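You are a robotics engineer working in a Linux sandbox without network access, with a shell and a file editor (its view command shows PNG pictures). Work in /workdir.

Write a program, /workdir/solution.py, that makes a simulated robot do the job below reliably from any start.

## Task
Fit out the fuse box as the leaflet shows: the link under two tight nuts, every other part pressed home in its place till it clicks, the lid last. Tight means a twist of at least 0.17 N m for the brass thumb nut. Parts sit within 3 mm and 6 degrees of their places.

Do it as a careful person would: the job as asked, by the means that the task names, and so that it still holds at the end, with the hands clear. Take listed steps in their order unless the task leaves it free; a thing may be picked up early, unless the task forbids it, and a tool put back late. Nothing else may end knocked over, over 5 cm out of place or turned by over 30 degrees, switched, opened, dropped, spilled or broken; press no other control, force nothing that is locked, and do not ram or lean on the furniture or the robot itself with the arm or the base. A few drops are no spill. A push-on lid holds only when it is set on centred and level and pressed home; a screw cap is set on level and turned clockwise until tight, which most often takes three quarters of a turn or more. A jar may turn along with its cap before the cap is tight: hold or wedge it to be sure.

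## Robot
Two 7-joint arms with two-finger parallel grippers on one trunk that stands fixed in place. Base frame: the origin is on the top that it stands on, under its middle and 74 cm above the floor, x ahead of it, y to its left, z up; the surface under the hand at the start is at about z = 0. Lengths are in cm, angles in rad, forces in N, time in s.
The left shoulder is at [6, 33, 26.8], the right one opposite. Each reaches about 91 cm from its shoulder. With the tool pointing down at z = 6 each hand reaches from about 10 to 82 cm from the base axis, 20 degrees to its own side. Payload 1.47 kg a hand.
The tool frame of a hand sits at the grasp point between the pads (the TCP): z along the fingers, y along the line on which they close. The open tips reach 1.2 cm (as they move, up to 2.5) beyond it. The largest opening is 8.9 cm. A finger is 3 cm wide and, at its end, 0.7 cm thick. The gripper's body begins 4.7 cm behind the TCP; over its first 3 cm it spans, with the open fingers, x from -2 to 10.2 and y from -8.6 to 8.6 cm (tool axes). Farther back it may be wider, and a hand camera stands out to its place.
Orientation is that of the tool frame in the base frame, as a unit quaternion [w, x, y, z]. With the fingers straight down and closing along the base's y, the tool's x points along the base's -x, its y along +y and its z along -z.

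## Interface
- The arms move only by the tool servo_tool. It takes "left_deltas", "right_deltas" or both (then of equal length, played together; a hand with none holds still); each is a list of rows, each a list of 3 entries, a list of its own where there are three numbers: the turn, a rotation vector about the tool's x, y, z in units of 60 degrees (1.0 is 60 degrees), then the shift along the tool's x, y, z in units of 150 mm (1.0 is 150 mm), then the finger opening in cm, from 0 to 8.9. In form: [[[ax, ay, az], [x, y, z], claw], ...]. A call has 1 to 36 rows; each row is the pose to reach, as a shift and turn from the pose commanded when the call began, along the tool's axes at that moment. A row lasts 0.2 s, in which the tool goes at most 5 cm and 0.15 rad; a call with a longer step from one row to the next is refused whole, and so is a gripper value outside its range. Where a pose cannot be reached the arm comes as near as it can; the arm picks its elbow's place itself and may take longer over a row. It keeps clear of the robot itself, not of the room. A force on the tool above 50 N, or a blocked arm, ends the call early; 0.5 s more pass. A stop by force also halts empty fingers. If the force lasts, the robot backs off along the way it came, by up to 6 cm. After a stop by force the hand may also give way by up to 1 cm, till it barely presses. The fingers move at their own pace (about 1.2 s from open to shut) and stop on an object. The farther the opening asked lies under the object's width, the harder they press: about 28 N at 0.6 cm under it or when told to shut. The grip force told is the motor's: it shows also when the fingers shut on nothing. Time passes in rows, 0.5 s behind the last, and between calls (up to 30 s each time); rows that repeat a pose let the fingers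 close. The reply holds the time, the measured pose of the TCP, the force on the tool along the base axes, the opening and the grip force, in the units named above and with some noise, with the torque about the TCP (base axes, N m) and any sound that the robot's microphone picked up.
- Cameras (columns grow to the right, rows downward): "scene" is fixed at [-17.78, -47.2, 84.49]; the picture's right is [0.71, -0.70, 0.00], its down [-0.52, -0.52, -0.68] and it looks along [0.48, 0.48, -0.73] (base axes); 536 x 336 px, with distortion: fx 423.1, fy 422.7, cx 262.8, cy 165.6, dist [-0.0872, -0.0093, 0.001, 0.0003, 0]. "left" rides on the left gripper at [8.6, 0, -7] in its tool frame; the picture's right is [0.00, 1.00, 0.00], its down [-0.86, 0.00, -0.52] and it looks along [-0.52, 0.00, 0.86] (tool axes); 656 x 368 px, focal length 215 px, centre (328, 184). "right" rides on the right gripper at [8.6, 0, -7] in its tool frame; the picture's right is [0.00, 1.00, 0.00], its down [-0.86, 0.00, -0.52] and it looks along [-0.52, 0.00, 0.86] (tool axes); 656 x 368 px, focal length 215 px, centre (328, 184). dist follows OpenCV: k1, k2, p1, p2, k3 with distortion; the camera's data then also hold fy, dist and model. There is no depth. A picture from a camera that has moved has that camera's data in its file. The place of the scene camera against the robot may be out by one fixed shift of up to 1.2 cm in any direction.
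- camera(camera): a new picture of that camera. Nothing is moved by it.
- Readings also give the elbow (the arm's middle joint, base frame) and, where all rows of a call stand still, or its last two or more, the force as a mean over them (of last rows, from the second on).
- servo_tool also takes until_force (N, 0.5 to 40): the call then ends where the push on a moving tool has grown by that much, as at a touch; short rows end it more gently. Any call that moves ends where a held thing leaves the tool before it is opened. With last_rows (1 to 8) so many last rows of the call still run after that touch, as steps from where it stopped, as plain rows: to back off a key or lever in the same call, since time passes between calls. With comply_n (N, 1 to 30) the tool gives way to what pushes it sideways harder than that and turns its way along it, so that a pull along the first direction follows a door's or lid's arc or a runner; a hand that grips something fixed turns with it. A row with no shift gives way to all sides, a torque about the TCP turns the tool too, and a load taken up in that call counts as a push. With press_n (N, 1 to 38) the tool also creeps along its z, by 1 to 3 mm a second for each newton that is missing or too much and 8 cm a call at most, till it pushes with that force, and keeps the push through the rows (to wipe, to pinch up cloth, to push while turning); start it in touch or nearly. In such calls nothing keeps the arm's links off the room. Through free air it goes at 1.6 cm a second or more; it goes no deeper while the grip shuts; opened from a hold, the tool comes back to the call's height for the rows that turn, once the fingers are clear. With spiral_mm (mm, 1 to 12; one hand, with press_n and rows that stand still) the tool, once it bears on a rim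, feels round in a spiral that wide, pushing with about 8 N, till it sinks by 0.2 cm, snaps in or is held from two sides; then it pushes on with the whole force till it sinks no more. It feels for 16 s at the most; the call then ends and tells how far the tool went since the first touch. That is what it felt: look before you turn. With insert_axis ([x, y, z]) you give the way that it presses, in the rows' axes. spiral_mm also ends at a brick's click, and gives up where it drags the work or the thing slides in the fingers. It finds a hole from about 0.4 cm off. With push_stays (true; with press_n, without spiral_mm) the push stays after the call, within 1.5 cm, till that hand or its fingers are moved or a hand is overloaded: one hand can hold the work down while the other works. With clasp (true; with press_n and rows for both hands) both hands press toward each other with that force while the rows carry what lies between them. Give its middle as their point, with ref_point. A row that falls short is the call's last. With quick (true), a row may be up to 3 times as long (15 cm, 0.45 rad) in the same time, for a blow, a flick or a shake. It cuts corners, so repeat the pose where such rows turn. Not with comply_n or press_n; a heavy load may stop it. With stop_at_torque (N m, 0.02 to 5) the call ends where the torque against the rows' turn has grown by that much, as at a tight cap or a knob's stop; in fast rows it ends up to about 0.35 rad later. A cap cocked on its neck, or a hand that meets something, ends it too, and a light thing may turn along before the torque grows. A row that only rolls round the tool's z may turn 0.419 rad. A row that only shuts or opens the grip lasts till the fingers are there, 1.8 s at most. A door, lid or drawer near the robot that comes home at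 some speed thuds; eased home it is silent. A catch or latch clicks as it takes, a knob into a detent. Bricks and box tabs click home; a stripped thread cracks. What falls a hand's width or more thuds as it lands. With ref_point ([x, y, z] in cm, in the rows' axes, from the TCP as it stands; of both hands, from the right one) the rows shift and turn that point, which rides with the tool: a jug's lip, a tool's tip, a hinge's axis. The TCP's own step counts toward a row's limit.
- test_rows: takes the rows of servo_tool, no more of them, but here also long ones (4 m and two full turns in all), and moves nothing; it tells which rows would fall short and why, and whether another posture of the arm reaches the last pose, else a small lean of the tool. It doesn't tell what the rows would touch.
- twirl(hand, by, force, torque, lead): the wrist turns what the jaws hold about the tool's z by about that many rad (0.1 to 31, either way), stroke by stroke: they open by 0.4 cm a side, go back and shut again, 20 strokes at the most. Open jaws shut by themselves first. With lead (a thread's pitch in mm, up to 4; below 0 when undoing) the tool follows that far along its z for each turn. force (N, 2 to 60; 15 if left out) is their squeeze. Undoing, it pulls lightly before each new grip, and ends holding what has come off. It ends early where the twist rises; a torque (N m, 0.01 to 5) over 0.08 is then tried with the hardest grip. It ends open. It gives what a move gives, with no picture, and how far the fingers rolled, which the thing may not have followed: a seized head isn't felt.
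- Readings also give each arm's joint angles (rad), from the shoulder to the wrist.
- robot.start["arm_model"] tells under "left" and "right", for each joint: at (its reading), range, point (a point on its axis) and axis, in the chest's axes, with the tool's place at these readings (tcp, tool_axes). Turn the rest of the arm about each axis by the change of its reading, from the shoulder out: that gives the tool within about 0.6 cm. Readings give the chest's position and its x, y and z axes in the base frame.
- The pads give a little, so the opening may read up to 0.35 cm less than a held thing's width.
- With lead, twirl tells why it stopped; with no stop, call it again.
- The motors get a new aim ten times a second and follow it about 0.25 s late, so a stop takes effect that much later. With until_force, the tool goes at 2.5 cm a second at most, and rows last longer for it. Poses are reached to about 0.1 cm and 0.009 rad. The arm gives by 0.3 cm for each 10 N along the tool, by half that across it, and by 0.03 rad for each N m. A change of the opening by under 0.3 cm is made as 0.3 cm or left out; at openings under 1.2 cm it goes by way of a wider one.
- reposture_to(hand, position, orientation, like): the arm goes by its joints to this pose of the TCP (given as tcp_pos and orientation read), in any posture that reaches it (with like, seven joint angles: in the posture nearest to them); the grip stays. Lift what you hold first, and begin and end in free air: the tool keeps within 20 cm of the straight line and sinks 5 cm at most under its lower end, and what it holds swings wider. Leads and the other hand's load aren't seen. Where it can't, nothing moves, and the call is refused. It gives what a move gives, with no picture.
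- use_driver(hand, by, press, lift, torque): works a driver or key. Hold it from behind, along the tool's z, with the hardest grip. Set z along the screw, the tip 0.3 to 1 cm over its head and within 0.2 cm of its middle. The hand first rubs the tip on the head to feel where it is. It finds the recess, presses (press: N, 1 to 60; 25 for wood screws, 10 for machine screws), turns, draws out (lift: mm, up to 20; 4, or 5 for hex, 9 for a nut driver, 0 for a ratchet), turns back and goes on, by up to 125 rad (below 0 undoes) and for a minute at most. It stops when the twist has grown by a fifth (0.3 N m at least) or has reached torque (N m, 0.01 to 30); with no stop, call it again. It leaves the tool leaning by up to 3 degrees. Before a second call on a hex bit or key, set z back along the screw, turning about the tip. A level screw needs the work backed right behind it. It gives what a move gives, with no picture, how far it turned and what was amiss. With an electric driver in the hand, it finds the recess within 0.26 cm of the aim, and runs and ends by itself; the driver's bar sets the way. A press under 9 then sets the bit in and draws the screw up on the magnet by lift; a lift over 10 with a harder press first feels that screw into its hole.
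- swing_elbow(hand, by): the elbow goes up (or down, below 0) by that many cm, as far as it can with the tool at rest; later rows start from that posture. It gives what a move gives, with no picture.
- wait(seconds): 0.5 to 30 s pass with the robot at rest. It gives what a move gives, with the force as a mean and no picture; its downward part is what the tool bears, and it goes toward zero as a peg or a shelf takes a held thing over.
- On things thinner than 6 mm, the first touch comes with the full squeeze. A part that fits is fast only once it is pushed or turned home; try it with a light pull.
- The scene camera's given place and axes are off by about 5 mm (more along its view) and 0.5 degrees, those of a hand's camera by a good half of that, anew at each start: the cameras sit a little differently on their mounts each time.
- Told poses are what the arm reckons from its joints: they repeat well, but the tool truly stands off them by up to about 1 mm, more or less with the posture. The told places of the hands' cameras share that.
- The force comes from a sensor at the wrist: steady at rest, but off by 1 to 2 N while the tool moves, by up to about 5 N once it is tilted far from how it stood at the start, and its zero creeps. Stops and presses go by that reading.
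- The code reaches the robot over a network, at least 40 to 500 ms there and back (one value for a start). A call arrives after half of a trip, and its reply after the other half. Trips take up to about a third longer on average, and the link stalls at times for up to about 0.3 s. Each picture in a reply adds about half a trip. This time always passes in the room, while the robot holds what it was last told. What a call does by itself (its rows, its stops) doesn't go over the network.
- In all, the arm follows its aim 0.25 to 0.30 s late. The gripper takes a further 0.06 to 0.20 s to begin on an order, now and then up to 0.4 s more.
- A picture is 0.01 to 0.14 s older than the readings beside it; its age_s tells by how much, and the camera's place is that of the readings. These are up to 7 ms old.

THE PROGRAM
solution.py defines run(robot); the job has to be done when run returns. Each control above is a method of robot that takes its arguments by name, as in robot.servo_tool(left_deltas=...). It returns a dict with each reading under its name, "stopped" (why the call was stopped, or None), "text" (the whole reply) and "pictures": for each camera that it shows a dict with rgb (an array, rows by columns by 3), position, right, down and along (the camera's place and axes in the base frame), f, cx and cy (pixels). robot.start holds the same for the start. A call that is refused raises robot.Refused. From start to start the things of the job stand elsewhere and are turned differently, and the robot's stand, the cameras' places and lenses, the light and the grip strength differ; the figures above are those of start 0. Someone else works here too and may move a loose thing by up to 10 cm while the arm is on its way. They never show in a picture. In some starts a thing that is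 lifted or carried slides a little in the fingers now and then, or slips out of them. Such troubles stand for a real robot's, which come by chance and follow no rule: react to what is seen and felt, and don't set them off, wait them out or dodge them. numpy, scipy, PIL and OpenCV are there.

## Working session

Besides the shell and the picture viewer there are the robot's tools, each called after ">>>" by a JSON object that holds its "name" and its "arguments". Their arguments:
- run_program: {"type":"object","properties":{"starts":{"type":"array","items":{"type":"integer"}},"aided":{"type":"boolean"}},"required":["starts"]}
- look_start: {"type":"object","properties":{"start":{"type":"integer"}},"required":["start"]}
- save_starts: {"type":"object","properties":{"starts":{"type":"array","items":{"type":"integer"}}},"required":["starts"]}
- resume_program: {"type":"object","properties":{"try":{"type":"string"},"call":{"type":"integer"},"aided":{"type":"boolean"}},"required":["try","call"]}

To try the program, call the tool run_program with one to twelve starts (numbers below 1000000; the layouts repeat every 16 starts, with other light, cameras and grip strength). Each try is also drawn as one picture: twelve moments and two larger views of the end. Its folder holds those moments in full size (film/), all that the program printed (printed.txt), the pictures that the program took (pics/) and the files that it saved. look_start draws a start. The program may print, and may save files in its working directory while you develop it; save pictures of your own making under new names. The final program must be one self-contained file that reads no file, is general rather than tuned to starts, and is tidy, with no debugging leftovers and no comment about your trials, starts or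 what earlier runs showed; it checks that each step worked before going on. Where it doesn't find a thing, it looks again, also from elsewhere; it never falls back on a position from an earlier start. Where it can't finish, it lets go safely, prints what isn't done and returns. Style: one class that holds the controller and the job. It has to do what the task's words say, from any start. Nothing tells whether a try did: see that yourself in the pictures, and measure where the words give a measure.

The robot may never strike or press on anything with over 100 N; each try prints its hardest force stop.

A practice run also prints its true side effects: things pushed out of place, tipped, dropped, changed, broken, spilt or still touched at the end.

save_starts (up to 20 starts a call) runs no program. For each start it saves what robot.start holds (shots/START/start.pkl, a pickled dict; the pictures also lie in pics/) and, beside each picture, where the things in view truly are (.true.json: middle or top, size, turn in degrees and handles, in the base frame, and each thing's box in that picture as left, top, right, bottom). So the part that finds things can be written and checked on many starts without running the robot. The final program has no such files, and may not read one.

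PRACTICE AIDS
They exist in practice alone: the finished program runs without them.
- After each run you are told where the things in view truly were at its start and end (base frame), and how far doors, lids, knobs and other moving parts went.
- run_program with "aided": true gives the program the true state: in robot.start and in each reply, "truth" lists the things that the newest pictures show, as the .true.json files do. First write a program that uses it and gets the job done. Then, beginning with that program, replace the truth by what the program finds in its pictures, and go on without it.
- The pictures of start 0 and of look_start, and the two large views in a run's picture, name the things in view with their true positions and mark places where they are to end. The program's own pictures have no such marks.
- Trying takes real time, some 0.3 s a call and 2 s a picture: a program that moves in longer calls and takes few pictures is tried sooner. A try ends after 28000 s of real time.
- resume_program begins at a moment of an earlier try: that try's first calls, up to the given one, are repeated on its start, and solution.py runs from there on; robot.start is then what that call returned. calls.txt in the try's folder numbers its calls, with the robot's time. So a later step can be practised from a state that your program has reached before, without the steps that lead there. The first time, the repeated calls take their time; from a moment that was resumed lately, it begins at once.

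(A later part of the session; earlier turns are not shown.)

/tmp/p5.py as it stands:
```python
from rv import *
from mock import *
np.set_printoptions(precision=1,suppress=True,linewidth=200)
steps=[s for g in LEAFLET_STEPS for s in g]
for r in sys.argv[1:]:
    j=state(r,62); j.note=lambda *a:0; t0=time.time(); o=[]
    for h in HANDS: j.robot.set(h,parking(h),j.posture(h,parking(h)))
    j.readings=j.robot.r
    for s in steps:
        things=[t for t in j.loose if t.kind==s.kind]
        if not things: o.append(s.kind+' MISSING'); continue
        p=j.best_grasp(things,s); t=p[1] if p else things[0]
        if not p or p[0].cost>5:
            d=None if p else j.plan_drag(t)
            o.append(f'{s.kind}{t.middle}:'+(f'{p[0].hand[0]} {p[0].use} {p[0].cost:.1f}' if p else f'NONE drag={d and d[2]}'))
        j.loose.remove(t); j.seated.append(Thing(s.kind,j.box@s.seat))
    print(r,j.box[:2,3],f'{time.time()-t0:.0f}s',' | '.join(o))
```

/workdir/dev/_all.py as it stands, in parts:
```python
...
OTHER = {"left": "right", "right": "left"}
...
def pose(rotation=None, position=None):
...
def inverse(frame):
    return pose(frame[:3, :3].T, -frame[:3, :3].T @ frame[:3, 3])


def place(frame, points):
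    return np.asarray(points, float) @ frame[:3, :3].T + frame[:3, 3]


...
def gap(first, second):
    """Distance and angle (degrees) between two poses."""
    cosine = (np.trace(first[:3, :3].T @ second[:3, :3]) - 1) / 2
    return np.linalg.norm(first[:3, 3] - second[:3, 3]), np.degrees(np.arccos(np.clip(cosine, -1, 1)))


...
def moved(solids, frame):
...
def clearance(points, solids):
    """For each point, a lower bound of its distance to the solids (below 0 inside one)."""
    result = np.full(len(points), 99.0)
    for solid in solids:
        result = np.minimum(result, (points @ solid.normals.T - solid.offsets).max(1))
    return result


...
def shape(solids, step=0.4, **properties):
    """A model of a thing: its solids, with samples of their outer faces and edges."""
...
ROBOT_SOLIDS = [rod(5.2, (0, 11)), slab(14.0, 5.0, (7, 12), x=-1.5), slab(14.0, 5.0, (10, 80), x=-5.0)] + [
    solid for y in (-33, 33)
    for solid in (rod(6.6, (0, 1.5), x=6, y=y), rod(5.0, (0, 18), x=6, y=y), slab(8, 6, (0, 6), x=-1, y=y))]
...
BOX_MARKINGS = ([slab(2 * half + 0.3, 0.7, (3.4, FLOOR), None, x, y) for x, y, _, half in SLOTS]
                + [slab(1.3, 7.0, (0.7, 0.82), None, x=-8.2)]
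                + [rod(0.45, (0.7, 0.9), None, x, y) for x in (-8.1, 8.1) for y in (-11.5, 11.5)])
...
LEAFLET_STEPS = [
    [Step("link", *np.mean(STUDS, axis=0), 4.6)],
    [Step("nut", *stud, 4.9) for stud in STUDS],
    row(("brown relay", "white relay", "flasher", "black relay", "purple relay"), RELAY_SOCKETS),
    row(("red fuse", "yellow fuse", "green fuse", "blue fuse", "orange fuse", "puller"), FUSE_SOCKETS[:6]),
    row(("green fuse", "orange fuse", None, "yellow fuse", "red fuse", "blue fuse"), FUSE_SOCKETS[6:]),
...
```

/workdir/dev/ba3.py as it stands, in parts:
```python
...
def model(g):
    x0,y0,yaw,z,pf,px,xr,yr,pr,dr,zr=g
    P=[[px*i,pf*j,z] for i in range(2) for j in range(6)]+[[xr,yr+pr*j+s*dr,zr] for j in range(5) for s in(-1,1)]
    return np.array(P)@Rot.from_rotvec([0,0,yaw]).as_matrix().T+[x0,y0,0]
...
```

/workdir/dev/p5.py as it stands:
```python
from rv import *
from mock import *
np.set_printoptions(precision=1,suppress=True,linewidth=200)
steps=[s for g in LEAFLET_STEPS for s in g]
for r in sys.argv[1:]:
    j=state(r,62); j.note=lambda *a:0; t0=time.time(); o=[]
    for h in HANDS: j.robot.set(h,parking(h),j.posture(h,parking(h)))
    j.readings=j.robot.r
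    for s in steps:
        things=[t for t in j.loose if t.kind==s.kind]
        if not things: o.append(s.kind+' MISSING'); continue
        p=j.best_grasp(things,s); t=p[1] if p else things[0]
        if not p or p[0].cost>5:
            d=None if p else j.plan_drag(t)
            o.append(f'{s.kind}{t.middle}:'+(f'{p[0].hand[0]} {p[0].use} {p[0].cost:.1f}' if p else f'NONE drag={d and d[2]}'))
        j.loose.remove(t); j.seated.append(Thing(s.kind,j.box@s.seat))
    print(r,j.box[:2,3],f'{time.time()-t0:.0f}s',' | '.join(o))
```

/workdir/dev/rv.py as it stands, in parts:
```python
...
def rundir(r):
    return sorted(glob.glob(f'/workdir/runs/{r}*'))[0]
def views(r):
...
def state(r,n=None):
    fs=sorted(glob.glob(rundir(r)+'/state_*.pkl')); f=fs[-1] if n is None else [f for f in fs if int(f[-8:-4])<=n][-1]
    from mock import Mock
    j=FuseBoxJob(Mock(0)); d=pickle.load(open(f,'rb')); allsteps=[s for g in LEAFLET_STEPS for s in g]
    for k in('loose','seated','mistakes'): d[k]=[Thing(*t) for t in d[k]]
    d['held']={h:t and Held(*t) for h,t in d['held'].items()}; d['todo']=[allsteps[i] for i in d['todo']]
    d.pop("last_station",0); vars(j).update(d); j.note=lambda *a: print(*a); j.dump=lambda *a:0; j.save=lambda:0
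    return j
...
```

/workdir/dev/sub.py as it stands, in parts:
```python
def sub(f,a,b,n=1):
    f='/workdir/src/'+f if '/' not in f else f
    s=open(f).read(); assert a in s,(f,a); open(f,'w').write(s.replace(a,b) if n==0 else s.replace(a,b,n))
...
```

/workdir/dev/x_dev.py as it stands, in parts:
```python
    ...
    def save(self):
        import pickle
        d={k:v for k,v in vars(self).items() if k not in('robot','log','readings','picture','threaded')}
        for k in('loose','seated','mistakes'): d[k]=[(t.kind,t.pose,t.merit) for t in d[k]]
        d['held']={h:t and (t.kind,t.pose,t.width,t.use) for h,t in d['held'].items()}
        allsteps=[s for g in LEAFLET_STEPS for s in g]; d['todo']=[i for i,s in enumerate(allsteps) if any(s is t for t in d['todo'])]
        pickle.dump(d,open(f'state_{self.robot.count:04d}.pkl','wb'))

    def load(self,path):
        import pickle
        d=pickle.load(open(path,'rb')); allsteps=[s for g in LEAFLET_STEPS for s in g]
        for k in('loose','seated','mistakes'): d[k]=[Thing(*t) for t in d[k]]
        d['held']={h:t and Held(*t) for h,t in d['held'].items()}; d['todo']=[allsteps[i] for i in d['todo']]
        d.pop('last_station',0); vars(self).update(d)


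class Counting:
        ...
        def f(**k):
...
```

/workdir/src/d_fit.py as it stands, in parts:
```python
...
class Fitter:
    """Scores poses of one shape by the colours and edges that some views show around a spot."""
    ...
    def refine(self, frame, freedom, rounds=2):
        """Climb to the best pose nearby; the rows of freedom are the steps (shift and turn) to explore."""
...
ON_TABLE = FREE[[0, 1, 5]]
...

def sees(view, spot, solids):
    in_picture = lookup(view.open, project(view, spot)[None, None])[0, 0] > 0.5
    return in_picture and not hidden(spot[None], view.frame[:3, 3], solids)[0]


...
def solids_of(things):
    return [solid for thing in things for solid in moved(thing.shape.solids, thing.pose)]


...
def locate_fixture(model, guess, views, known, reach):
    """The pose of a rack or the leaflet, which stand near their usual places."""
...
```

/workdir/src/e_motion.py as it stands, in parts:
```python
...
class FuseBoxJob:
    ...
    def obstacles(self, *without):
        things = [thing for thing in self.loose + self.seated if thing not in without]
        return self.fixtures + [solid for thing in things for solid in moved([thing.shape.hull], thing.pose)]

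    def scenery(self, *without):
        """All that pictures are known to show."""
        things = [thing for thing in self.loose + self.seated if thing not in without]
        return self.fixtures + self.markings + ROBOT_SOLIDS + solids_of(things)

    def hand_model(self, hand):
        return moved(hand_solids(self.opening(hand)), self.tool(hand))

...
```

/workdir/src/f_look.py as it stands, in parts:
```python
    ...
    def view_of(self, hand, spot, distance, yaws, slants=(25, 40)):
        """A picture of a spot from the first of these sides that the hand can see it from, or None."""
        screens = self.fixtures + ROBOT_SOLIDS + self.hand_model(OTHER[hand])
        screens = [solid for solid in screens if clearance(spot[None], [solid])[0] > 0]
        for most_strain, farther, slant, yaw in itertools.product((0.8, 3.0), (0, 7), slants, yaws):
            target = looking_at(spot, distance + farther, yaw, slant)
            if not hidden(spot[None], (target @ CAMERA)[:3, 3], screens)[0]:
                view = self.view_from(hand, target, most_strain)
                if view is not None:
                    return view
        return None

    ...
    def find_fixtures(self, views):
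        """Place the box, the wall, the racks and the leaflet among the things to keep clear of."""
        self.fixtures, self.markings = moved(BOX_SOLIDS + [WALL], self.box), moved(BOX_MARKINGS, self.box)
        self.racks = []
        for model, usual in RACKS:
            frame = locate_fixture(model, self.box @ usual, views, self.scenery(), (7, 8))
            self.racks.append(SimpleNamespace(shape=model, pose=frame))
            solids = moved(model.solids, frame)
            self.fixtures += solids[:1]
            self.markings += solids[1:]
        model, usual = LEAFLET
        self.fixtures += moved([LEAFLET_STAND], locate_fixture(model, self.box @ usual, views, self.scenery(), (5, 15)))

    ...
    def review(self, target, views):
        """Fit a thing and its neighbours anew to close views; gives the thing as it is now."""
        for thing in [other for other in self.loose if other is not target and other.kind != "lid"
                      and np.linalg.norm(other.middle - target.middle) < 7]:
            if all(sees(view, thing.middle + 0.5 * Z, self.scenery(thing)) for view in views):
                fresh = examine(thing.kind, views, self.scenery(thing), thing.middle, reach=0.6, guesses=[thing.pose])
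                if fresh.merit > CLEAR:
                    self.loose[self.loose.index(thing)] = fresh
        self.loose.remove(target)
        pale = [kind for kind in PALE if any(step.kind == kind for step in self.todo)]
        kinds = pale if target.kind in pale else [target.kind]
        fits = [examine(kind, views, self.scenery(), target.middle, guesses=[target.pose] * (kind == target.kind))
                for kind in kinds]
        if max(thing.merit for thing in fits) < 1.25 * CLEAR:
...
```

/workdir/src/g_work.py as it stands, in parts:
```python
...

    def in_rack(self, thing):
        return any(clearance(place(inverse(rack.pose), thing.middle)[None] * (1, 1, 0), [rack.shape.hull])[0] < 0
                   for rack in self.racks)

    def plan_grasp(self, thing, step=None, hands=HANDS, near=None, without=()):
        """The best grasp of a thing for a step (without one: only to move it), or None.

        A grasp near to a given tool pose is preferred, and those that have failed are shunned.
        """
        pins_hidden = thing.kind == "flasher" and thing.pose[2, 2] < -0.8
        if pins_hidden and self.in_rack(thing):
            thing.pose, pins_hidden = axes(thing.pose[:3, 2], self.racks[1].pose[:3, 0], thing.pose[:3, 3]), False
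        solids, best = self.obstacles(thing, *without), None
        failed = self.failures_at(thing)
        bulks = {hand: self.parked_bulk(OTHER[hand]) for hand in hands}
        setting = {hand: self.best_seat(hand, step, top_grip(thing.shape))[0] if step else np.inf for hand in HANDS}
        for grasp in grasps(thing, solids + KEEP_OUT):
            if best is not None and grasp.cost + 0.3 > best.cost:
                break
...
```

```bash
cd /workdir && python3 - <<'E'
import sys; sys.path.insert(0,'dev')
from sub import sub
sub('d_fit.py','''def sees(view, spot, solids):''','''class Rack:
    """A rack at a pose; it stands loose on the table."""

    def __init__(self, model, frame):
        self.shape, self.pose = model, frame

    def distance(self, spot):
        """How far a spot lies beside the rack (below 0 over it)."""
        return clearance(place(inverse(self.pose), spot)[None] * (1, 1, 0), [self.shape.hull])[0]

    def follow(self, views, known):
        """Take over the pose that close views show, if they clearly show that the rack has been nudged."""
        fitter = Fitter(self.shape, views, known, self.pose[:3, 3])
        score, frame = fitter.refine(self.pose, ON_TABLE * (1.2, 1.2, 0, 0, 0, 0.15), 3)
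        if score > 1.2 * max(0.0, fitter.score(self.pose)) + 60:
            self.pose = frame


def sees(view, spot, solids):''')
sub('e_motion.py','''        things = [thing for thing in self.loose + self.seated if thing not in without]''','''        things = [thing for thing in self.racks + self.loose + self.seated if thing not in without]''',0)
sub('f_look.py','screens = self.fixtures + ROBOT_SOLIDS + self.hand_model(OTHER[hand])','screens = self.fixtures + solids_of(self.racks) + ROBOT_SOLIDS + self.hand_model(OTHER[hand])')
sub('f_look.py','''            frame = locate_fixture(model, self.box @ usual, views, self.scenery(), (7, 8))
            self.racks.append(SimpleNamespace(shape=model, pose=frame))
            solids = moved(model.solids, frame)
            self.fixtures += solids[:1]
            self.markings += solids[1:]
''','''            self.racks.append(Rack(model, locate_fixture(model, self.box @ usual, views, self.scenery(), (7, 8))))
''')
sub('f_look.py','''gives the thing as it is now."""
''','''gives the thing as it is now."""
        for rack in self.racks:
            if rack.distance(target.middle) < 5:
                rack.follow(views, self.scenery(rack))
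''')
sub('g_work.py','''    def in_rack(self, thing):
        return any(clearance(place(inverse(rack.pose), thing.middle)[None] * (1, 1, 0), [rack.shape.hull])[0] < 0
                   for rack in self.racks)

''','')
sub('g_work.py','if pins_hidden and self.in_rack(thing):','if pins_hidden and any(rack.distance(thing.middle) < 0 for rack in self.racks):')
# dev state handling
sub('/workdir/dev/rv.py','''    d.pop("last_station",0);''','''    if d['racks'] and not isinstance(d['racks'][0],tuple): d['fixtures']=d['fixtures'][:10]+d['fixtures'][12:]; d['markings']=d['markings'][:len(BOX_MARKINGS)]; d['racks']=[(r.shape,r.pose) for r in d['racks']]
    d['racks']=[Rack(*r) for r in d['racks']]
    d.pop("last_station",0);''')
sub('/workdir/dev/x_dev.py','''        allsteps=[s for g in LEAFLET_STEPS for s in g]; d['todo']=[i''','''        d['racks']=[(r.shape,r.pose) for r in d['racks']]
        allsteps=[s for g in LEAFLET_STEPS for s in g]; d['todo']=[i''')
sub('/workdir/dev/x_dev.py','''        d.pop('last_station',0);''','''        if d['racks'] and not isinstance(d['racks'][0],tuple): d['fixtures']=d['fixtures'][:10]+d['fixtures'][12:]; d['markings']=d['markings'][:len(BOX_MARKINGS)]; d['racks']=[(r.shape,r.pose) for r in d['racks']]
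        d['racks']=[Rack(*r) for r in d['racks']]
        d.pop('last_station',0);''')
E
./mk; head -12 dev/lib.py
cat > /tmp/c.py <<'E'
from rv import *
import sys,re,time
np.set_printoptions(precision=2,suppress=True)
for run in sys.argv[1:]:
    V={v.n:v for v in views(run)}; L=open(rundir(run)+'/log.txt').read(); out=[]
    for n,k,p in re.findall(r'\[(\d+) t\d+\] review ([a-z ]+) [-\d.]+ [-\d.]+ \[([^\]]*)\]',L):
        n=int(n); p=np.array(p.split(),float)
        if n not in V: continue
        j=state(run,n); vs=[V[m] for m in range(n-6,n+1) if m in V][-2:]
        for i,r in enumerate(j.racks):
            if r.distance(p)<5:
                old=r.pose; t=time.time()
                F=Fitter(r.shape,vs,j.scenery(r),old[:3,3]); s,f=F.refine(old,ON_TABLE*(1.2,1.2,0,0,0,.15),3); s0=F.score(old)
                r.follow(vs,j.scenery(r))
                out.append(f"{n}/{i}{'*' if r.pose is not old else ''} {f[0,3]-old[0,3]:.2f},{f[1,3]-old[1,3]:.2f},{gap(f,old)[1]:.1f} {s0:.0f}>{s:.0f}")
    print(run,' | '.join(out),f'{(time.time()-t)/2:.1f}s')
E
for r in "123 118" "124 119" "121 125" "122 126"; do ./py /tmp/c.py $(for x in $r; do echo 050_start$x; done) & done; wait
```

```text
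2322 solution.py
import sys,glob,json,pickle,time,numpy as np,cv2
sys.path.insert(0,'/workdir/dev')
from mont import mont
np.set_printoptions(precision=3,suppress=True,linewidth=200)
_src=''.join(open(f).read() for f in sorted(glob.glob('/workdir/src/*.py')))
if open('/workdir/dev/_all.py').read()!=_src: open('/workdir/dev/_all.py','w').write(_src)
from _all import *
def load_pic(path):
    p=json.load(open(path[:-4]+'.json')); p['rgb']=np.ascontiguousarray(cv2.imread(path)[...,::-1]); return p
def view_of(path,hand,opening=8.9):
    p=load_pic(path); told=axes(p['along'],p['right'],p['position'])
    v=make_view(p,hand,told@inverse(CAMERA),opening); return v
050_start121 301/0* -0.05,0.11,0.1 666>870 | 301/1 -0.06,0.12,0.3 335>434 | 475/1* -0.14,0.09,0.3 133>219 | 605/1* -0.20,0.16,0.2 136>306 | 798/0* -0.14,0.15,0.0 603>887 | 828/0 0.06,-0.03,0.5 553>571 | 933/0 -0.01,-0.04,0.3 506>517 | 933/1 -0.15,0.05,0.1 254>315 0.3s
050_start125 332/1 -0.04,0.06,0.1 303>324 | 747/0 0.02,0.06,0.1 555>595 | 884/0 0.04,0.11,0.0 502>623 0.4s
050_start123 355/1 -0.01,0.03,0.2 370>380 | 399/0 -0.04,0.01,0.0 791>800 | 708/0* -0.04,0.34,0.5 455>655 | 793/0* -0.04,0.33,0.3 261>399 | 793/1 -0.01,-0.03,0.1 355>360 | 804/0* -0.06,0.36,0.4 304>476 | 804/1 0.00,-0.00,0.3 423>431 | 818/0* -0.08,0.40,0.5 283>449 | 818/1 -0.04,-0.00,0.1 389>405 | 895/0* 0.02,0.30,0.6 622>834 | 897/0* 0.01,0.30,0.6 688>933 0.3s
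050_start118 481/0 -0.09,0.09,0.0 513>580 | 481/1 -0.02,0.03,0.2 601>616 | 648/1 0.01,0.18,0.1 235>263 | 650/1 0.00,0.17,0.2 325>381 | 842/0 0.01,0.10,0.1 479>531 0.3s
050_start124 364/0 -0.06,-0.07,0.1 425>458 | 431/1 0.00,-0.06,0.2 237>242 | 603/0 -0.15,0.01,0.0 439>523 | 603/1 -0.09,0.06,0.2 290>361 | 608/0 -0.04,0.02,0.2 477>484 | 628/0 -0.23,0.07,0.3 280>364 | 628/1* -0.11,0.09,0.2 243>373 | 672/1 -0.05,0.11,0.2 231>262 | 780/0 -0.14,0.07,0.0 656>816 | 833/0 -0.07,-0.03,0.2 606>652 0.5s
050_start119 466/0 0.00,0.02,0.2 556>562 | 527/0 -0.06,0.04,0.2 599>650 | 527/1 -0.02,0.03,0.0 432>444 | 614/0 -0.08,-0.02,0.0 482>515 | 614/1 -0.02,-0.01,0.0 710>717 | 742/1 -0.04,0.07,0.1 290>349 | 785/0 -0.02,0.06,0.1 553>584 0.2s
050_start122 363/1 -0.11,0.19,0.0 282>397 | 479/0 -0.08,0.09,0.2 468>568 | 479/1 -0.06,0.11,0.0 447>548 | 524/1 -0.00,0.13,0.1 584>612 | 609/1 -0.10,0.15,0.3 181>265 | 716/0 -0.05,0.13,0.2 426>536 | 841/0* -0.15,0.12,0.1 331>474 0.3s
050_start126 359/0 0.05,0.02,0.1 571>594 | 359/1 0.10,-0.00,0.2 344>393 | 380/0 0.05,0.02,0.0 803>834 | 380/1 0.09,-0.01,0.0 379>437 | 396/0 0.11,-0.09,0.5 392>464 | 398/0 0.09,-0.09,0.6 421>495 | 414/0 0.11,-0.10,0.4 377>463 | 429/0 -0.03,-0.03,0.2 460>475 | 432/0 -0.03,-0.03,0.2 470>483 | 668/1 0.08,0.05,0.1 344>427 | 794/0 0.12,-0.06,0.1 499>590 | 820/0 0.02,-0.01,0.1 497>498 0.2s
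```

```bash
cd /workdir && (timeout 280 ./py dev/p5.py 050_start123 2>&1 | tail -8 | cut -c1-200); ./mkfinal && awk 'length>120' solution.py; cp solution.py dev/final_053.py
```

```text
050_start123 [35. -2.] 24s nut[ 8.9 23.9  0.8]:l move 8.9 | nut[19.4 37.3  0.8]:l move 12.7 | white relay[ 25.9 -17.7   1.4]:r pass 5.2 | red fuse[ 16.7 -21.5   0.4]:r move 12.4 | yellow fuse[13.1 -8.
2303 solution.py
```

>>> {"name": "run_program", "arguments": {"starts": [155,131,145,136,138,140,141,132]}}

```text
start 155: the program ran to its end; ended at 2669 s after 1165 calls; force stops 0; side effects: none; picture: runs/053_start155/film.png
truly, at the start (base frame, cm): copper link middle [26.1, 16.0, 0.8], turned 62.0 degrees; brass thumb nut middle [8.9, 23.9, 0.8], turned 76.0 degrees; brass thumb nut middle [19.4, 37.3, 0.8], turned -61.0 degrees; brown relay middle [48.0, -16.3, 1.4], turned -158.0 degrees; white relay middle [25.9, -17.7, 1.4], turned -99.0 degrees; round flasher middle [43.3, -50.2, 1.4], turned 71.0 degrees; black relay middle [17.7, -28.5, 1.4], turned 59.0 degrees; purple relay middle [19.5, -10.4, 1.4], turned -52.0 degrees; red fuse middle [16.7, -21.5, 0.5], turned -53.0 degrees; yellow fuse middle [13.1, -8.4, 0.5], turned 150.0 degrees; green fuse middle [16.3, 5.1, 0.5], turned 112.0 degrees; blue fuse middle [51.5, -34.6, 0.5], turned -6.0 degrees; orange fuse middle [10.3, -20.8, 0.5], turned 116.0 degrees; green fuse middle [33.1, -16.7, 0.5], turned -90.0 degrees; orange fuse middle [38.5, -18.5, 0.5], turned -61.0 degrees; yellow fuse middle [44.9, -0.4, 1.0], turned 0.0 degrees
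truly, at the end (base frame, cm): copper link middle [32.9, -9.4, 5.4], turned 90.0 degrees; brass thumb nut middle [35.4, -9.4, 5.6], turned -180.0 degrees; brass thumb nut middle [30.4, -9.4, 5.6], turned -17.0 degrees; brown relay middle [39.8, 6.0, 4.4], turned -90.0 degrees; white relay middle [39.7, 2.0, 4.4], turned 90.0 degrees; round flasher middle [39.7, -2.0, 4.5], turned -88.0 degrees; black relay middle [39.8, -6.0, 4.4], turned 90.0 degrees; purple relay middle [39.7, -10.0, 4.4], turned -90.0 degrees; red fuse middle [35.3, 6.8, 4.1], turned -90.0 degrees; yellow fuse middle [35.3, 4.4, 4.1], turned -90.0 degrees; green fuse middle [35.3, 2.0, 4.1], turned -90.0 degrees; blue fuse middle [35.3, -0.4, 4.1], turned -90.0 degrees; orange fuse middle [30.5, 4.4, 4.1], turned 90.0 degrees; green fuse middle [30.5, 6.8, 4.1], turned -90.0 degrees; orange fuse middle [35.3, -2.8, 4.1], turned 90.0 degrees; yellow fuse middle [30.5, -0.4, 4.1], turned 90.0 degrees
The nut has stopped a stroke at a twist of 0.22 N m.
The nut has stopped a stroke at a twist of 0.22 N m.
Setback: the right hand has met something.
Setback: the right hand has met something.
All is fitted.

start 131: the program ran to its end; ended at 2386 s after 1104 calls; force stops 0; side effects: none; picture: runs/053_start131/film.png
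truly, at the start (base frame, cm): copper link middle [14.5, 21.2, 0.8], turned -102.0 degrees; brass thumb nut middle [32.6, 33.0, 0.8], turned 77.0 degrees; brass thumb nut middle [14.2, 29.7, 0.8], turned -92.0 degrees; brown relay middle [33.6, -1.7, 1.4], turned 65.0 degrees; white relay middle [48.5, 15.7, 1.4], turned -51.0 degrees; round flasher middle [53.3, -24.3, 1.4], turned -72.0 degrees; black relay middle [22.8, -13.9, 1.4], turned 65.0 degrees; purple relay middle [57.3, -14.4, 1.4], turned -102.0 degrees; red fuse middle [38.8, -17.7, 0.5], turned -20.0 degrees; yellow fuse middle [29.2, -29.4, 0.5], turned -60.0 degrees; green fuse middle [8.5, -10.8, 0.5], turned 94.0 degrees; blue fuse middle [18.6, 3.8, 0.5], turned 114.0 degrees; orange fuse middle [38.2, -27.9, 0.5], turned -82.0 degrees; green fuse middle [25.3, 6.7, 1.0], turned 180.0 degrees; orange fuse middle [10.9, 4.8, 0.5], turned -7.0 degrees; yellow fuse middle [21.6, 25.5, 0.5], turned -76.0 degrees
truly, at the end (base frame, cm): copper link middle [32.9, 5.5, 5.4], turned -90.0 degrees; brass thumb nut middle [35.4, 5.6, 5.6], turned 58.0 degrees; brass thumb nut middle [30.4, 5.6, 5.6], turned -38.0 degrees; brown relay middle [39.8, 21.0, 4.4], turned -90.0 degrees; white relay middle [39.8, 17.0, 4.4], turned -90.0 degrees; round flasher middle [39.7, 13.0, 4.5], turned 91.0 degrees; black relay middle [39.7, 9.0, 4.4], turned 90.0 degrees; purple relay middle [39.8, 5.0, 4.4], turned 90.0 degrees; red fuse middle [30.5, 12.2, 4.1], turned -90.0 degrees; yellow fuse middle [35.3, 19.4, 4.1], turned 90.0 degrees; green fuse middle [30.5, 21.8, 4.1], turned -90.0 degrees; blue fuse middle [35.3, 14.6, 4.1], turned -90.0 degrees; orange fuse middle [35.3, 12.2, 4.1], turned -90.0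 degrees; green fuse middle [35.3, 17.0, 4.1], turned -90.0 degrees; orange fuse middle [30.5, 19.4, 4.1], turned 90.0 degrees; yellow fuse middle [30.5, 14.6, 4.1], turned -90.0 degrees
The nut has stopped a stroke at a twist of 0.22 N m.
The nut has stopped a stroke at a twist of 0.22 N m.
All is fitted.

start 145: the program ran to its end; ended at 3424 s after 1586 calls; force stops 0; side effects: none; picture: runs/053_start145/film.png
truly, at the start (base frame, cm): copper link middle [3.9, 19.7, 0.8], turned -163.0 degrees; brown relay middle [32.5, -5.5, 2.0], turned -90.0 degrees; white relay middle [24.0, 21.8, 1.6], turned 70.0 degrees; round flasher middle [4.8, -17.6, 1.4], turned 14.0 degrees; black relay middle [37.8, 8.8, 1.4], turned -41.0 degrees; purple relay middle [30.3, -36.7, 1.4], turned -45.0 degrees; red fuse middle [2.6, -9.0, 0.5], turned 88.0 degrees; yellow fuse middle [6.4, -23.4, 0.5], turned 78.0 degrees; green fuse middle [28.4, -10.5, 0.5], turned -34.0 degrees; blue fuse middle [48.2, -34.1, 0.5], turned -98.0 degrees; orange fuse middle [13.9, -0.4, 0.5], turned 118.0 degrees; green fuse middle [19.1, -32.5, 0.5], turned 136.0 degrees; orange fuse middle [42.7, -24.5, 0.5], turned -71.0 degrees; yellow fuse middle [11.4, -9.4, 0.5], turned 131.0 degrees; red fuse middle [36.6, 2.5, 0.5], turned -152.0 degrees; blue fuse middle [28.4, -22.0, 0.5], turned -174.0 degrees
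truly, at the end (base frame, cm): copper link middle [23.0, 0.5, 5.4], turned -90.0 degrees; brass thumb nut middle [20.4, 0.6, 5.6], turned -92.0 degrees; brass thumb nut middle [25.4, 0.6, 5.6], turned 28.0 degrees; brown relay middle [29.8, 16.0, 4.4], turned 90.0 degrees; white relay middle [29.8, 12.0, 4.4], turned -90.0 degrees; round flasher middle [29.7, 8.0, 4.5], turned -90.0 degrees; black relay middle [29.8, 4.0, 4.4], turned -90.0 degrees; purple relay middle [29.8, 0.0, 4.4], turned 90.0 degrees; red fuse middle [2.6, -9.0, 0.5], turned 88.0 degrees; yellow fuse middle [6.4, -23.4, 0.5], turned 78.0 degrees; green fuse middle [25.3, 12.0, 4.1], turned 90.0 degrees; blue fuse middle [25.3, 9.6, 4.1], turned 90.0 degrees; orange fuse middle [13.9, -0.4, 0.5], turned 118.0 degrees; green fuse middle [19.1, -32.5, 0.5], turned 136.0 degrees; orange fuse middle [25.3, 7.2, 4.1], turned 90.0 degrees; yellow fuse middle [25.3, 14.4, 4.1], turned 90.0 degrees
Setback: the nut has left the left hand.
The nut has stopped a stroke at a twist of 0.22 N m.
Setback: the nut isn't where it was seen.
Setback: the nut has left the left hand.
The nut has stopped a stroke at a twist of 0.22 N m.
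Setback: the red fuse has left the left hand.
Setback: the puller isn't between the pads of the left hand.
Setback: no puller is to be seen.
Setback: no puller is to be seen.
Setback: no puller is to be seen.
Setback: no puller is to be seen.
Setback: no puller is to be seen.
Setback: no puller is to be seen.
Setback: no puller is to be seen.
Setback: no puller is to be seen.
Setback: the puller isn't where it was seen.
Setback: the puller isn't where it was seen.
Setback: no puller is to be seen.
Setback: no puller is to be seen.
Setback: no puller is to be seen.
Setback: no puller is to be seen.
Setback: no puller is to be seen.
Setback: no puller is to be seen.
Setback: no puller is to be seen.
Setback: no puller is to be seen.
Setback: the puller isn't where it was seen.
Not done: puller, green fuse, orange fuse, yellow fuse, red fuse, blue fuse, lid.

start 136: the program ran to its end; ended at 2602 s after 1265 calls; force stops 0; side effects: none; picture: runs/053_start136/film.png
truly, at the start (base frame, cm): copper link middle [27.5, 29.4, 0.8], turned 156.0 degrees; brass thumb nut middle [33.8, 24.7, 0.8], turned 70.0 degrees; brass thumb nut middle [18.5, 20.2, 0.8], turned 24.0 degrees; brown relay middle [37.5, -11.7, 1.4], turned 108.0 degrees; white relay middle [16.3, -35.0, 1.4], turned 159.0 degrees; round flasher middle [44.7, -23.2, 1.4], turned -68.0 degrees; black relay middle [15.0, -8.1, 1.4], turned 127.0 degrees; purple relay middle [5.6, -13.3, 1.4], turned 61.0 degrees; red fuse middle [34.8, -41.2, 0.5], turned -49.0 degrees; yellow fuse middle [43.5, -2.9, 0.5], turned -9.0 degrees; green fuse middle [9.7, 3.2, 0.5], turned -7.0 degrees; blue fuse middle [28.2, -39.4, 0.5], turned 130.0 degrees; orange fuse middle [32.9, -25.3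, 0.5], turned -172.0 degrees; green fuse middle [43.9, 3.5, 0.5], turned -57.0 degrees; orange fuse middle [20.2, -3.2, 1.0], turned 180.0 degrees; yellow fuse middle [14.0, -16.1, 0.5], turned 107.0 degrees
truly, at the end (base frame, cm): copper link middle [27.9, -4.4, 5.4], turned -90.0 degrees; brass thumb nut middle [30.4, -4.4, 5.6], turned 154.0 degrees; brass thumb nut middle [25.4, -4.4, 5.6], turned -6.0 degrees; brown relay middle [34.8, 11.0, 4.4], turned 90.0 degrees; white relay middle [34.7, 7.1, 4.5], turned -90.0 degrees; round flasher middle [34.7, 3.0, 4.5], turned 87.0 degrees; black relay middle [34.8, -1.0, 4.4], turned -90.0 degrees; purple relay middle [34.8, -5.0, 4.4], turned 90.0 degrees; yellow fuse middle [25.5, 4.6, 4.1], turned -90.0 degrees; green fuse middle [25.5, 11.8, 4.1], turned 90.0 degrees; blue fuse middle [25.5, -0.2, 4.1], turned 90.0 degrees; orange fuse middle [30.3, 2.2, 4.1], turned 90.0 degrees; green fuse middle [30.3, 7.0, 4.1], turned 90.0 degrees; orange fuse middle [25.5, 9.4, 4.1], turned 90.0 degrees; yellow fuse middle [30.3, 9.4, 4.1], turned 90.0 degrees; red fuse middle [25.5, 2.2, 4.1], turned 90.0 degrees
The nut has stopped a stroke at a twist of 0.22 N m.
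The nut has stopped a stroke at a twist of 0.22 N m.
Setback: the flasher doesn't go into its place.
Setback: the green fuse has left the right hand.
All is fitted.

start 138: the program ran to its end; ended at 2290 s after 1053 calls; force stops 0; side effects: none; picture: runs/053_start138/film.png
truly, at the start (base frame, cm): copper link middle [19.5, 24.8, 0.8], turned 60.0 degrees; brass thumb nut middle [46.2, 26.1, 0.8], turned 113.0 degrees; brown relay middle [26.1, -28.7, 1.4], turned 84.0 degrees; white relay middle [58.0, -21.6, 1.4], turned 156.0 degrees; round flasher middle [43.9, -24.7, 2.7], turned -90.0 degrees; black relay middle [12.0, -1.9, 1.4], turned -44.0 degrees; purple relay middle [48.8, -32.6, 1.4], turned 138.0 degrees; red fuse middle [33.2, 0.0, 1.1], turned -90.0 degrees; yellow fuse middle [50.7, -12.2, 0.5], turned 160.0 degrees; green fuse middle [40.6, -33.1, 0.5], turned 53.0 degrees; blue fuse middle [50.2, -21.5, 0.5], turned -84.0 degrees; orange fuse middle [14.7, -20.9, 0.5], turned 51.0 degrees; green fuse middle [18.7, -12.5, 0.5], turned -114.0 degrees; orange fuse middle [50.3, 2.0, 0.5], turned -112.0 degrees; yellow fuse middle [31.4, -27.2, 0.5], turned -174.0 degrees; red fuse middle [38.2, -22.4, 0.5], turned 40.0 degrees
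truly, at the end (base frame, cm): copper link middle [32.9, 5.7, 5.4], turned 90.0 degrees; brass thumb nut middle [30.4, 5.6, 5.6], turned -62.0 degrees; brass thumb nut middle [35.4, 5.6, 5.6], turned -91.0 degrees; brown relay middle [39.8, 21.0, 4.4], turned -90.0 degrees; white relay middle [39.8, 17.0, 4.4], turned 90.0 degrees; round flasher middle [39.7, 13.0, 4.5], turned 90.0 degrees; black relay middle [39.8, 9.0, 4.4], turned -90.0 degrees; purple relay middle [39.8, 5.0, 4.4], turned 90.0 degrees; red fuse middle [30.5, 12.2, 4.1], turned -90.0 degrees; yellow fuse middle [35.3, 19.4, 4.1], turned -90.0 degrees; green fuse middle [35.3, 17.0, 4.1], turned -90.0 degrees; blue fuse middle [35.3, 14.6, 4.1], turned -90.0 degrees; orange fuse middle [30.4, 19.4, 4.1], turned -90.0 degrees; green fuse middle [30.5, 21.8, 4.1], turned 90.0 degrees; orange fuse middle [35.3, 12.2, 4.1], turned 90.0 degrees; yellow fuse middle [30.5, 14.6, 4.1], turned 90.0 degrees
Setback: the link isn't between the pads of the left hand.
The nut has stopped a stroke at a twist of 0.22 N m.
The nut has stopped a stroke at a twist of 0.22 N m.
All is fitted.

start 140: the program ran to its end; ended at 2259 s after 1118 calls; force stops 0; side effects: none; picture: runs/053_start140/film.png
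truly, at the start (base frame, cm): brass thumb nut middle [33.1, 38.7, 0.8], turned 14.0 degrees; brass thumb nut middle [26.1, 47.2, 0.8], turned 57.0 degrees; brown relay middle [59.0, -25.0, 1.4], turned -138.0 degrees; white relay middle [52.8, -17.3, 1.4], turned 138.0 degrees; round flasher middle [36.5, -4.2, 1.4], turned 40.0 degrees; black relay middle [47.7, 0.8, 1.4], turned 88.0 degrees; purple relay middle [35.5, -28.4, 1.4], turned 91.0 degrees; red fuse middle [15.1, -14.4, 0.5], turned -147.0 degrees; yellow fuse middle [15.3, -6.1, 0.5], turned -140.0 degrees; green fuse middle [31.5, -1.9, 0.5], turned 42.0 degrees; blue fuse middle [48.5, -31.2, 0.5], turned -70.0 degrees; green fuse middle [38.0, -20.4, 0.5], turned -60.0 degrees; orange fuse middle [20.0, -29.9, 0.5], turned 64.0 degrees; red fuse middle [20.8, -19.1, 0.5], turned -102.0 degrees; blue fuse middle [33.1, 0.2, 1.3], turned -176.0 degrees; fuse puller middle [28.4, -21.0, 2.7], turned -90.0 degrees
truly, at the end (base frame, cm): copper link middle [32.9, 5.7, 5.4], turned -90.0 degrees; brass thumb nut middle [35.4, 5.6, 5.6], turned 139.0 degrees; brass thumb nut middle [30.4, 5.6, 5.6], turned -170.0 degrees; brown relay middle [39.7, 21.0, 4.4], turned 90.0 degrees; white relay middle [39.8, 17.0, 4.4], turned 90.0 degrees; round flasher middle [39.7, 13.0, 4.5], turned 93.0 degrees; black relay middle [39.8, 9.0, 4.4], turned -90.0 degrees; purple relay middle [39.8, 5.0, 4.4], turned 90.0 degrees; red fuse middle [30.5, 12.2, 4.1], turned 90.0 degrees; yellow fuse middle [35.3, 19.4, 4.1], turned -90.0 degrees; green fuse middle [30.5, 21.8, 4.1], turned -90.0 degrees; blue fuse middle [35.3, 14.6, 4.1], turned -90.0 degrees; orange fuse middle [35.3, 12.2, 4.1], turned 90.0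 degrees; green fuse middle [35.3, 17.0, 4.1], turned -90.0 degrees; orange fuse middle [30.5, 19.4, 4.1], turned -90.0 degrees; yellow fuse middle [30.5, 14.6, 4.1], turned -90.0 degrees
The nut has stopped a stroke at a twist of 0.22 N m.
The nut has stopped a stroke at a twist of 0.22 N m.
All is fitted.

start 141: the program ran to its end; ended at 2682 s after 1112 calls; force stops 9, the hardest at 78 N; side effects: none; picture: runs/053_start141/film.png
truly, at the start (base frame, cm): copper link middle [19.4, 11.6, 0.8], turned 109.0 degrees; brass thumb nut middle [21.4, 17.9, 0.8], turned -158.0 degrees; brass thumb nut middle [38.5, 25.2, 0.8], turned 128.0 degrees; brown relay middle [45.4, 5.2, 1.8], turned 34.0 degrees; white relay middle [47.8, -5.4, 1.4], turned -85.0 degrees; round flasher middle [31.1, -32.5, 1.4], turned 115.0 degrees; black relay middle [45.1, 12.7, 1.8], turned 0.0 degrees; purple relay middle [10.8, -15.4, 1.4], turned 168.0 degrees; red fuse middle [17.5, 1.0, 0.5], turned -128.0 degrees; yellow fuse middle [20.1, -9.2, 0.5], turned 122.0 degrees; green fuse middle [60.9, -22.6, 0.5], turned -172.0 degrees; blue fuse middle [53.7, -32.3, 0.5], turned 45.0 degrees; orange fuse middle [11.9, -9.3, 0.5], turned -177.0 degrees; green fuse middle [22.2, -33.6, 0.5], turned -25.0 degrees; orange fuse middle [35.9, -38.8, 0.5], turned 98.0 degrees; yellow fuse middle [24.2, -17.7, 0.5], turned 158.0 degrees
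truly, at the end (base frame, cm): copper link middle [32.9, 0.5, 5.4], turned -90.0 degrees; brass thumb nut middle [30.4, 0.6, 5.6], turned -107.0 degrees; brass thumb nut middle [35.4, 0.6, 5.6], turned 175.0 degrees; brown relay middle [39.7, 16.0, 4.4], turned -90.0 degrees; white relay middle [39.8, 12.0, 4.4], turned 90.0 degrees; round flasher middle [39.7, 8.0, 4.5], turned 90.0 degrees; black relay middle [39.8, 4.0, 4.4], turned -90.0 degrees; purple relay middle [39.7, 0.0, 4.4], turned -90.0 degrees; red fuse middle [30.5, 7.2, 4.1], turned 90.0 degrees; yellow fuse middle [35.2, 14.4, 4.1], turned -90.0 degrees; green fuse middle [30.5, 16.8, 4.1], turned -90.0 degrees; blue fuse middle [35.3, 9.6, 4.1], turned -90.0 degrees; orange fuse middle [30.4, 14.4, 4.1], turned -90.0 degrees; green fuse middle [35.3, 12.0, 4.1], turned 90.0 degrees; orange fuse middle [35.3, 7.2, 4.1], turned -90.0 degrees; yellow fuse middle [30.5, 9.6, 4.1], turned 90.0 degrees
The nut has stopped a stroke at a twist of 0.22 N m.
The nut has stopped a stroke at a twist of 0.22 N m.
Setback: the right arm has stopped on its way.
Setback: the right arm has stopped on its way.
Setback: the right arm has stopped on its way.
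Setback: the right arm has stopped on its way.
Setback: the right arm has stopped on its way.
Setback: the right arm has stopped on its way.
Setback: the right arm has stopped on its way.
Setback: the right arm has stopped on its way.
Setback: the right hand has met something.
Setback: the green fuse isn't where it was seen.
Setback: no green fuse is to be seen.
Setback: the orange fuse isn't where it was seen.
All is fitted.

start 132: the program ran to its end; ended at 2553 s after 1174 calls; force stops 0; side effects: none; picture: runs/053_start132/film.png
truly, at the start (base frame, cm): brass thumb nut middle [45.7, -1.8, 0.8], turned -125.0 degrees; brass thumb nut middle [17.8, -17.7, 0.8], turned 28.0 degrees; brown relay middle [7.1, -47.8, 1.4], turned -2.0 degrees; white relay middle [38.9, -61.1, 1.4], turned 53.0 degrees; round flasher middle [58.8, -59.2, 1.4], turned -64.0 degrees; black relay middle [39.1, -41.4, 1.4], turned 167.0 degrees; purple relay middle [48.4, -13.7, 1.4], turned 21.0 degrees; red fuse middle [20.4, -58.2, 0.5], turned -171.0 degrees; yellow fuse middle [33.0, -64.9, 0.5], turned 122.0 degrees; green fuse middle [31.3, -54.0, 0.5], turned -35.0 degrees; blue fuse middle [35.6, -29.0, 1.3], turned -174.0 degrees; orange fuse middle [26.9, -31.2, 0.5], turned 177.0 degrees; green fuse middle [47.2, -24.7, 0.5], turned 114.0 degrees; orange fuse middle [16.1, -37.5, 0.5], turned -142.0 degrees; yellow fuse middle [51.8, -41.7, 0.5], turned -95.0 degrees; red fuse middle [13.3, -24.6, 0.5], turned 101.0 degrees
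truly, at the end (base frame, cm): copper link middle [32.9, -24.3, 5.4], turned -90.0 degrees; brass thumb nut middle [35.4, -24.4, 5.6], turned -91.0 degrees; brass thumb nut middle [30.4, -24.4, 5.6], turned -74.0 degrees; brown relay middle [39.8, -9.0, 4.4], turned 90.0 degrees; white relay middle [39.8, -13.0, 4.4], turned 90.0 degrees; round flasher middle [39.7, -17.0, 4.5], turned 90.0 degrees; black relay middle [39.8, -21.0, 4.4], turned 90.0 degrees; purple relay middle [39.8, -25.0, 4.4], turned 90.0 degrees; red fuse middle [35.3, -8.2, 4.1], turned -90.0 degrees; yellow fuse middle [30.5, -15.4, 4.1], turned -90.0 degrees; green fuse middle [30.5, -8.2, 4.1], turned 90.0 degrees; blue fuse middle [30.5, -20.2, 4.1], turned 90.0 degrees; orange fuse middle [35.3, -17.8, 4.1], turned 90.0 degrees; green fuse middle [35.3, -13.0, 4.1], turned 90.0 degrees; orange fuse middle [30.5, -10.6, 4.1], turned 90.0 degrees; yellow fuse middle [35.3, -10.6, 4.1], turned -90.0 degrees
The nut has stopped a stroke at a twist of 0.22 N m.
The nut has stopped a stroke at a twist of 0.22 N m.
Setback: the yellow fuse has left the left hand.
Setback: the green fuse has left the right hand.
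All is fitted.
```

```bash
cd /workdir && ls && wc -l src/* solution.py
```

```text
__pycache__
cl
dev
lg
mk
mkfinal
pics
py
runs
sb
shots
solution.py
src
start0
v
   374 src/a_geom.py
   118 src/b_models.py
   170 src/c_views.py
   413 src/d_fit.py
   155 src/d_grasp.py
   311 src/e_motion.py
   205 src/f_look.py
   576 src/g_work.py
  2303 solution.py
  4625 total
```

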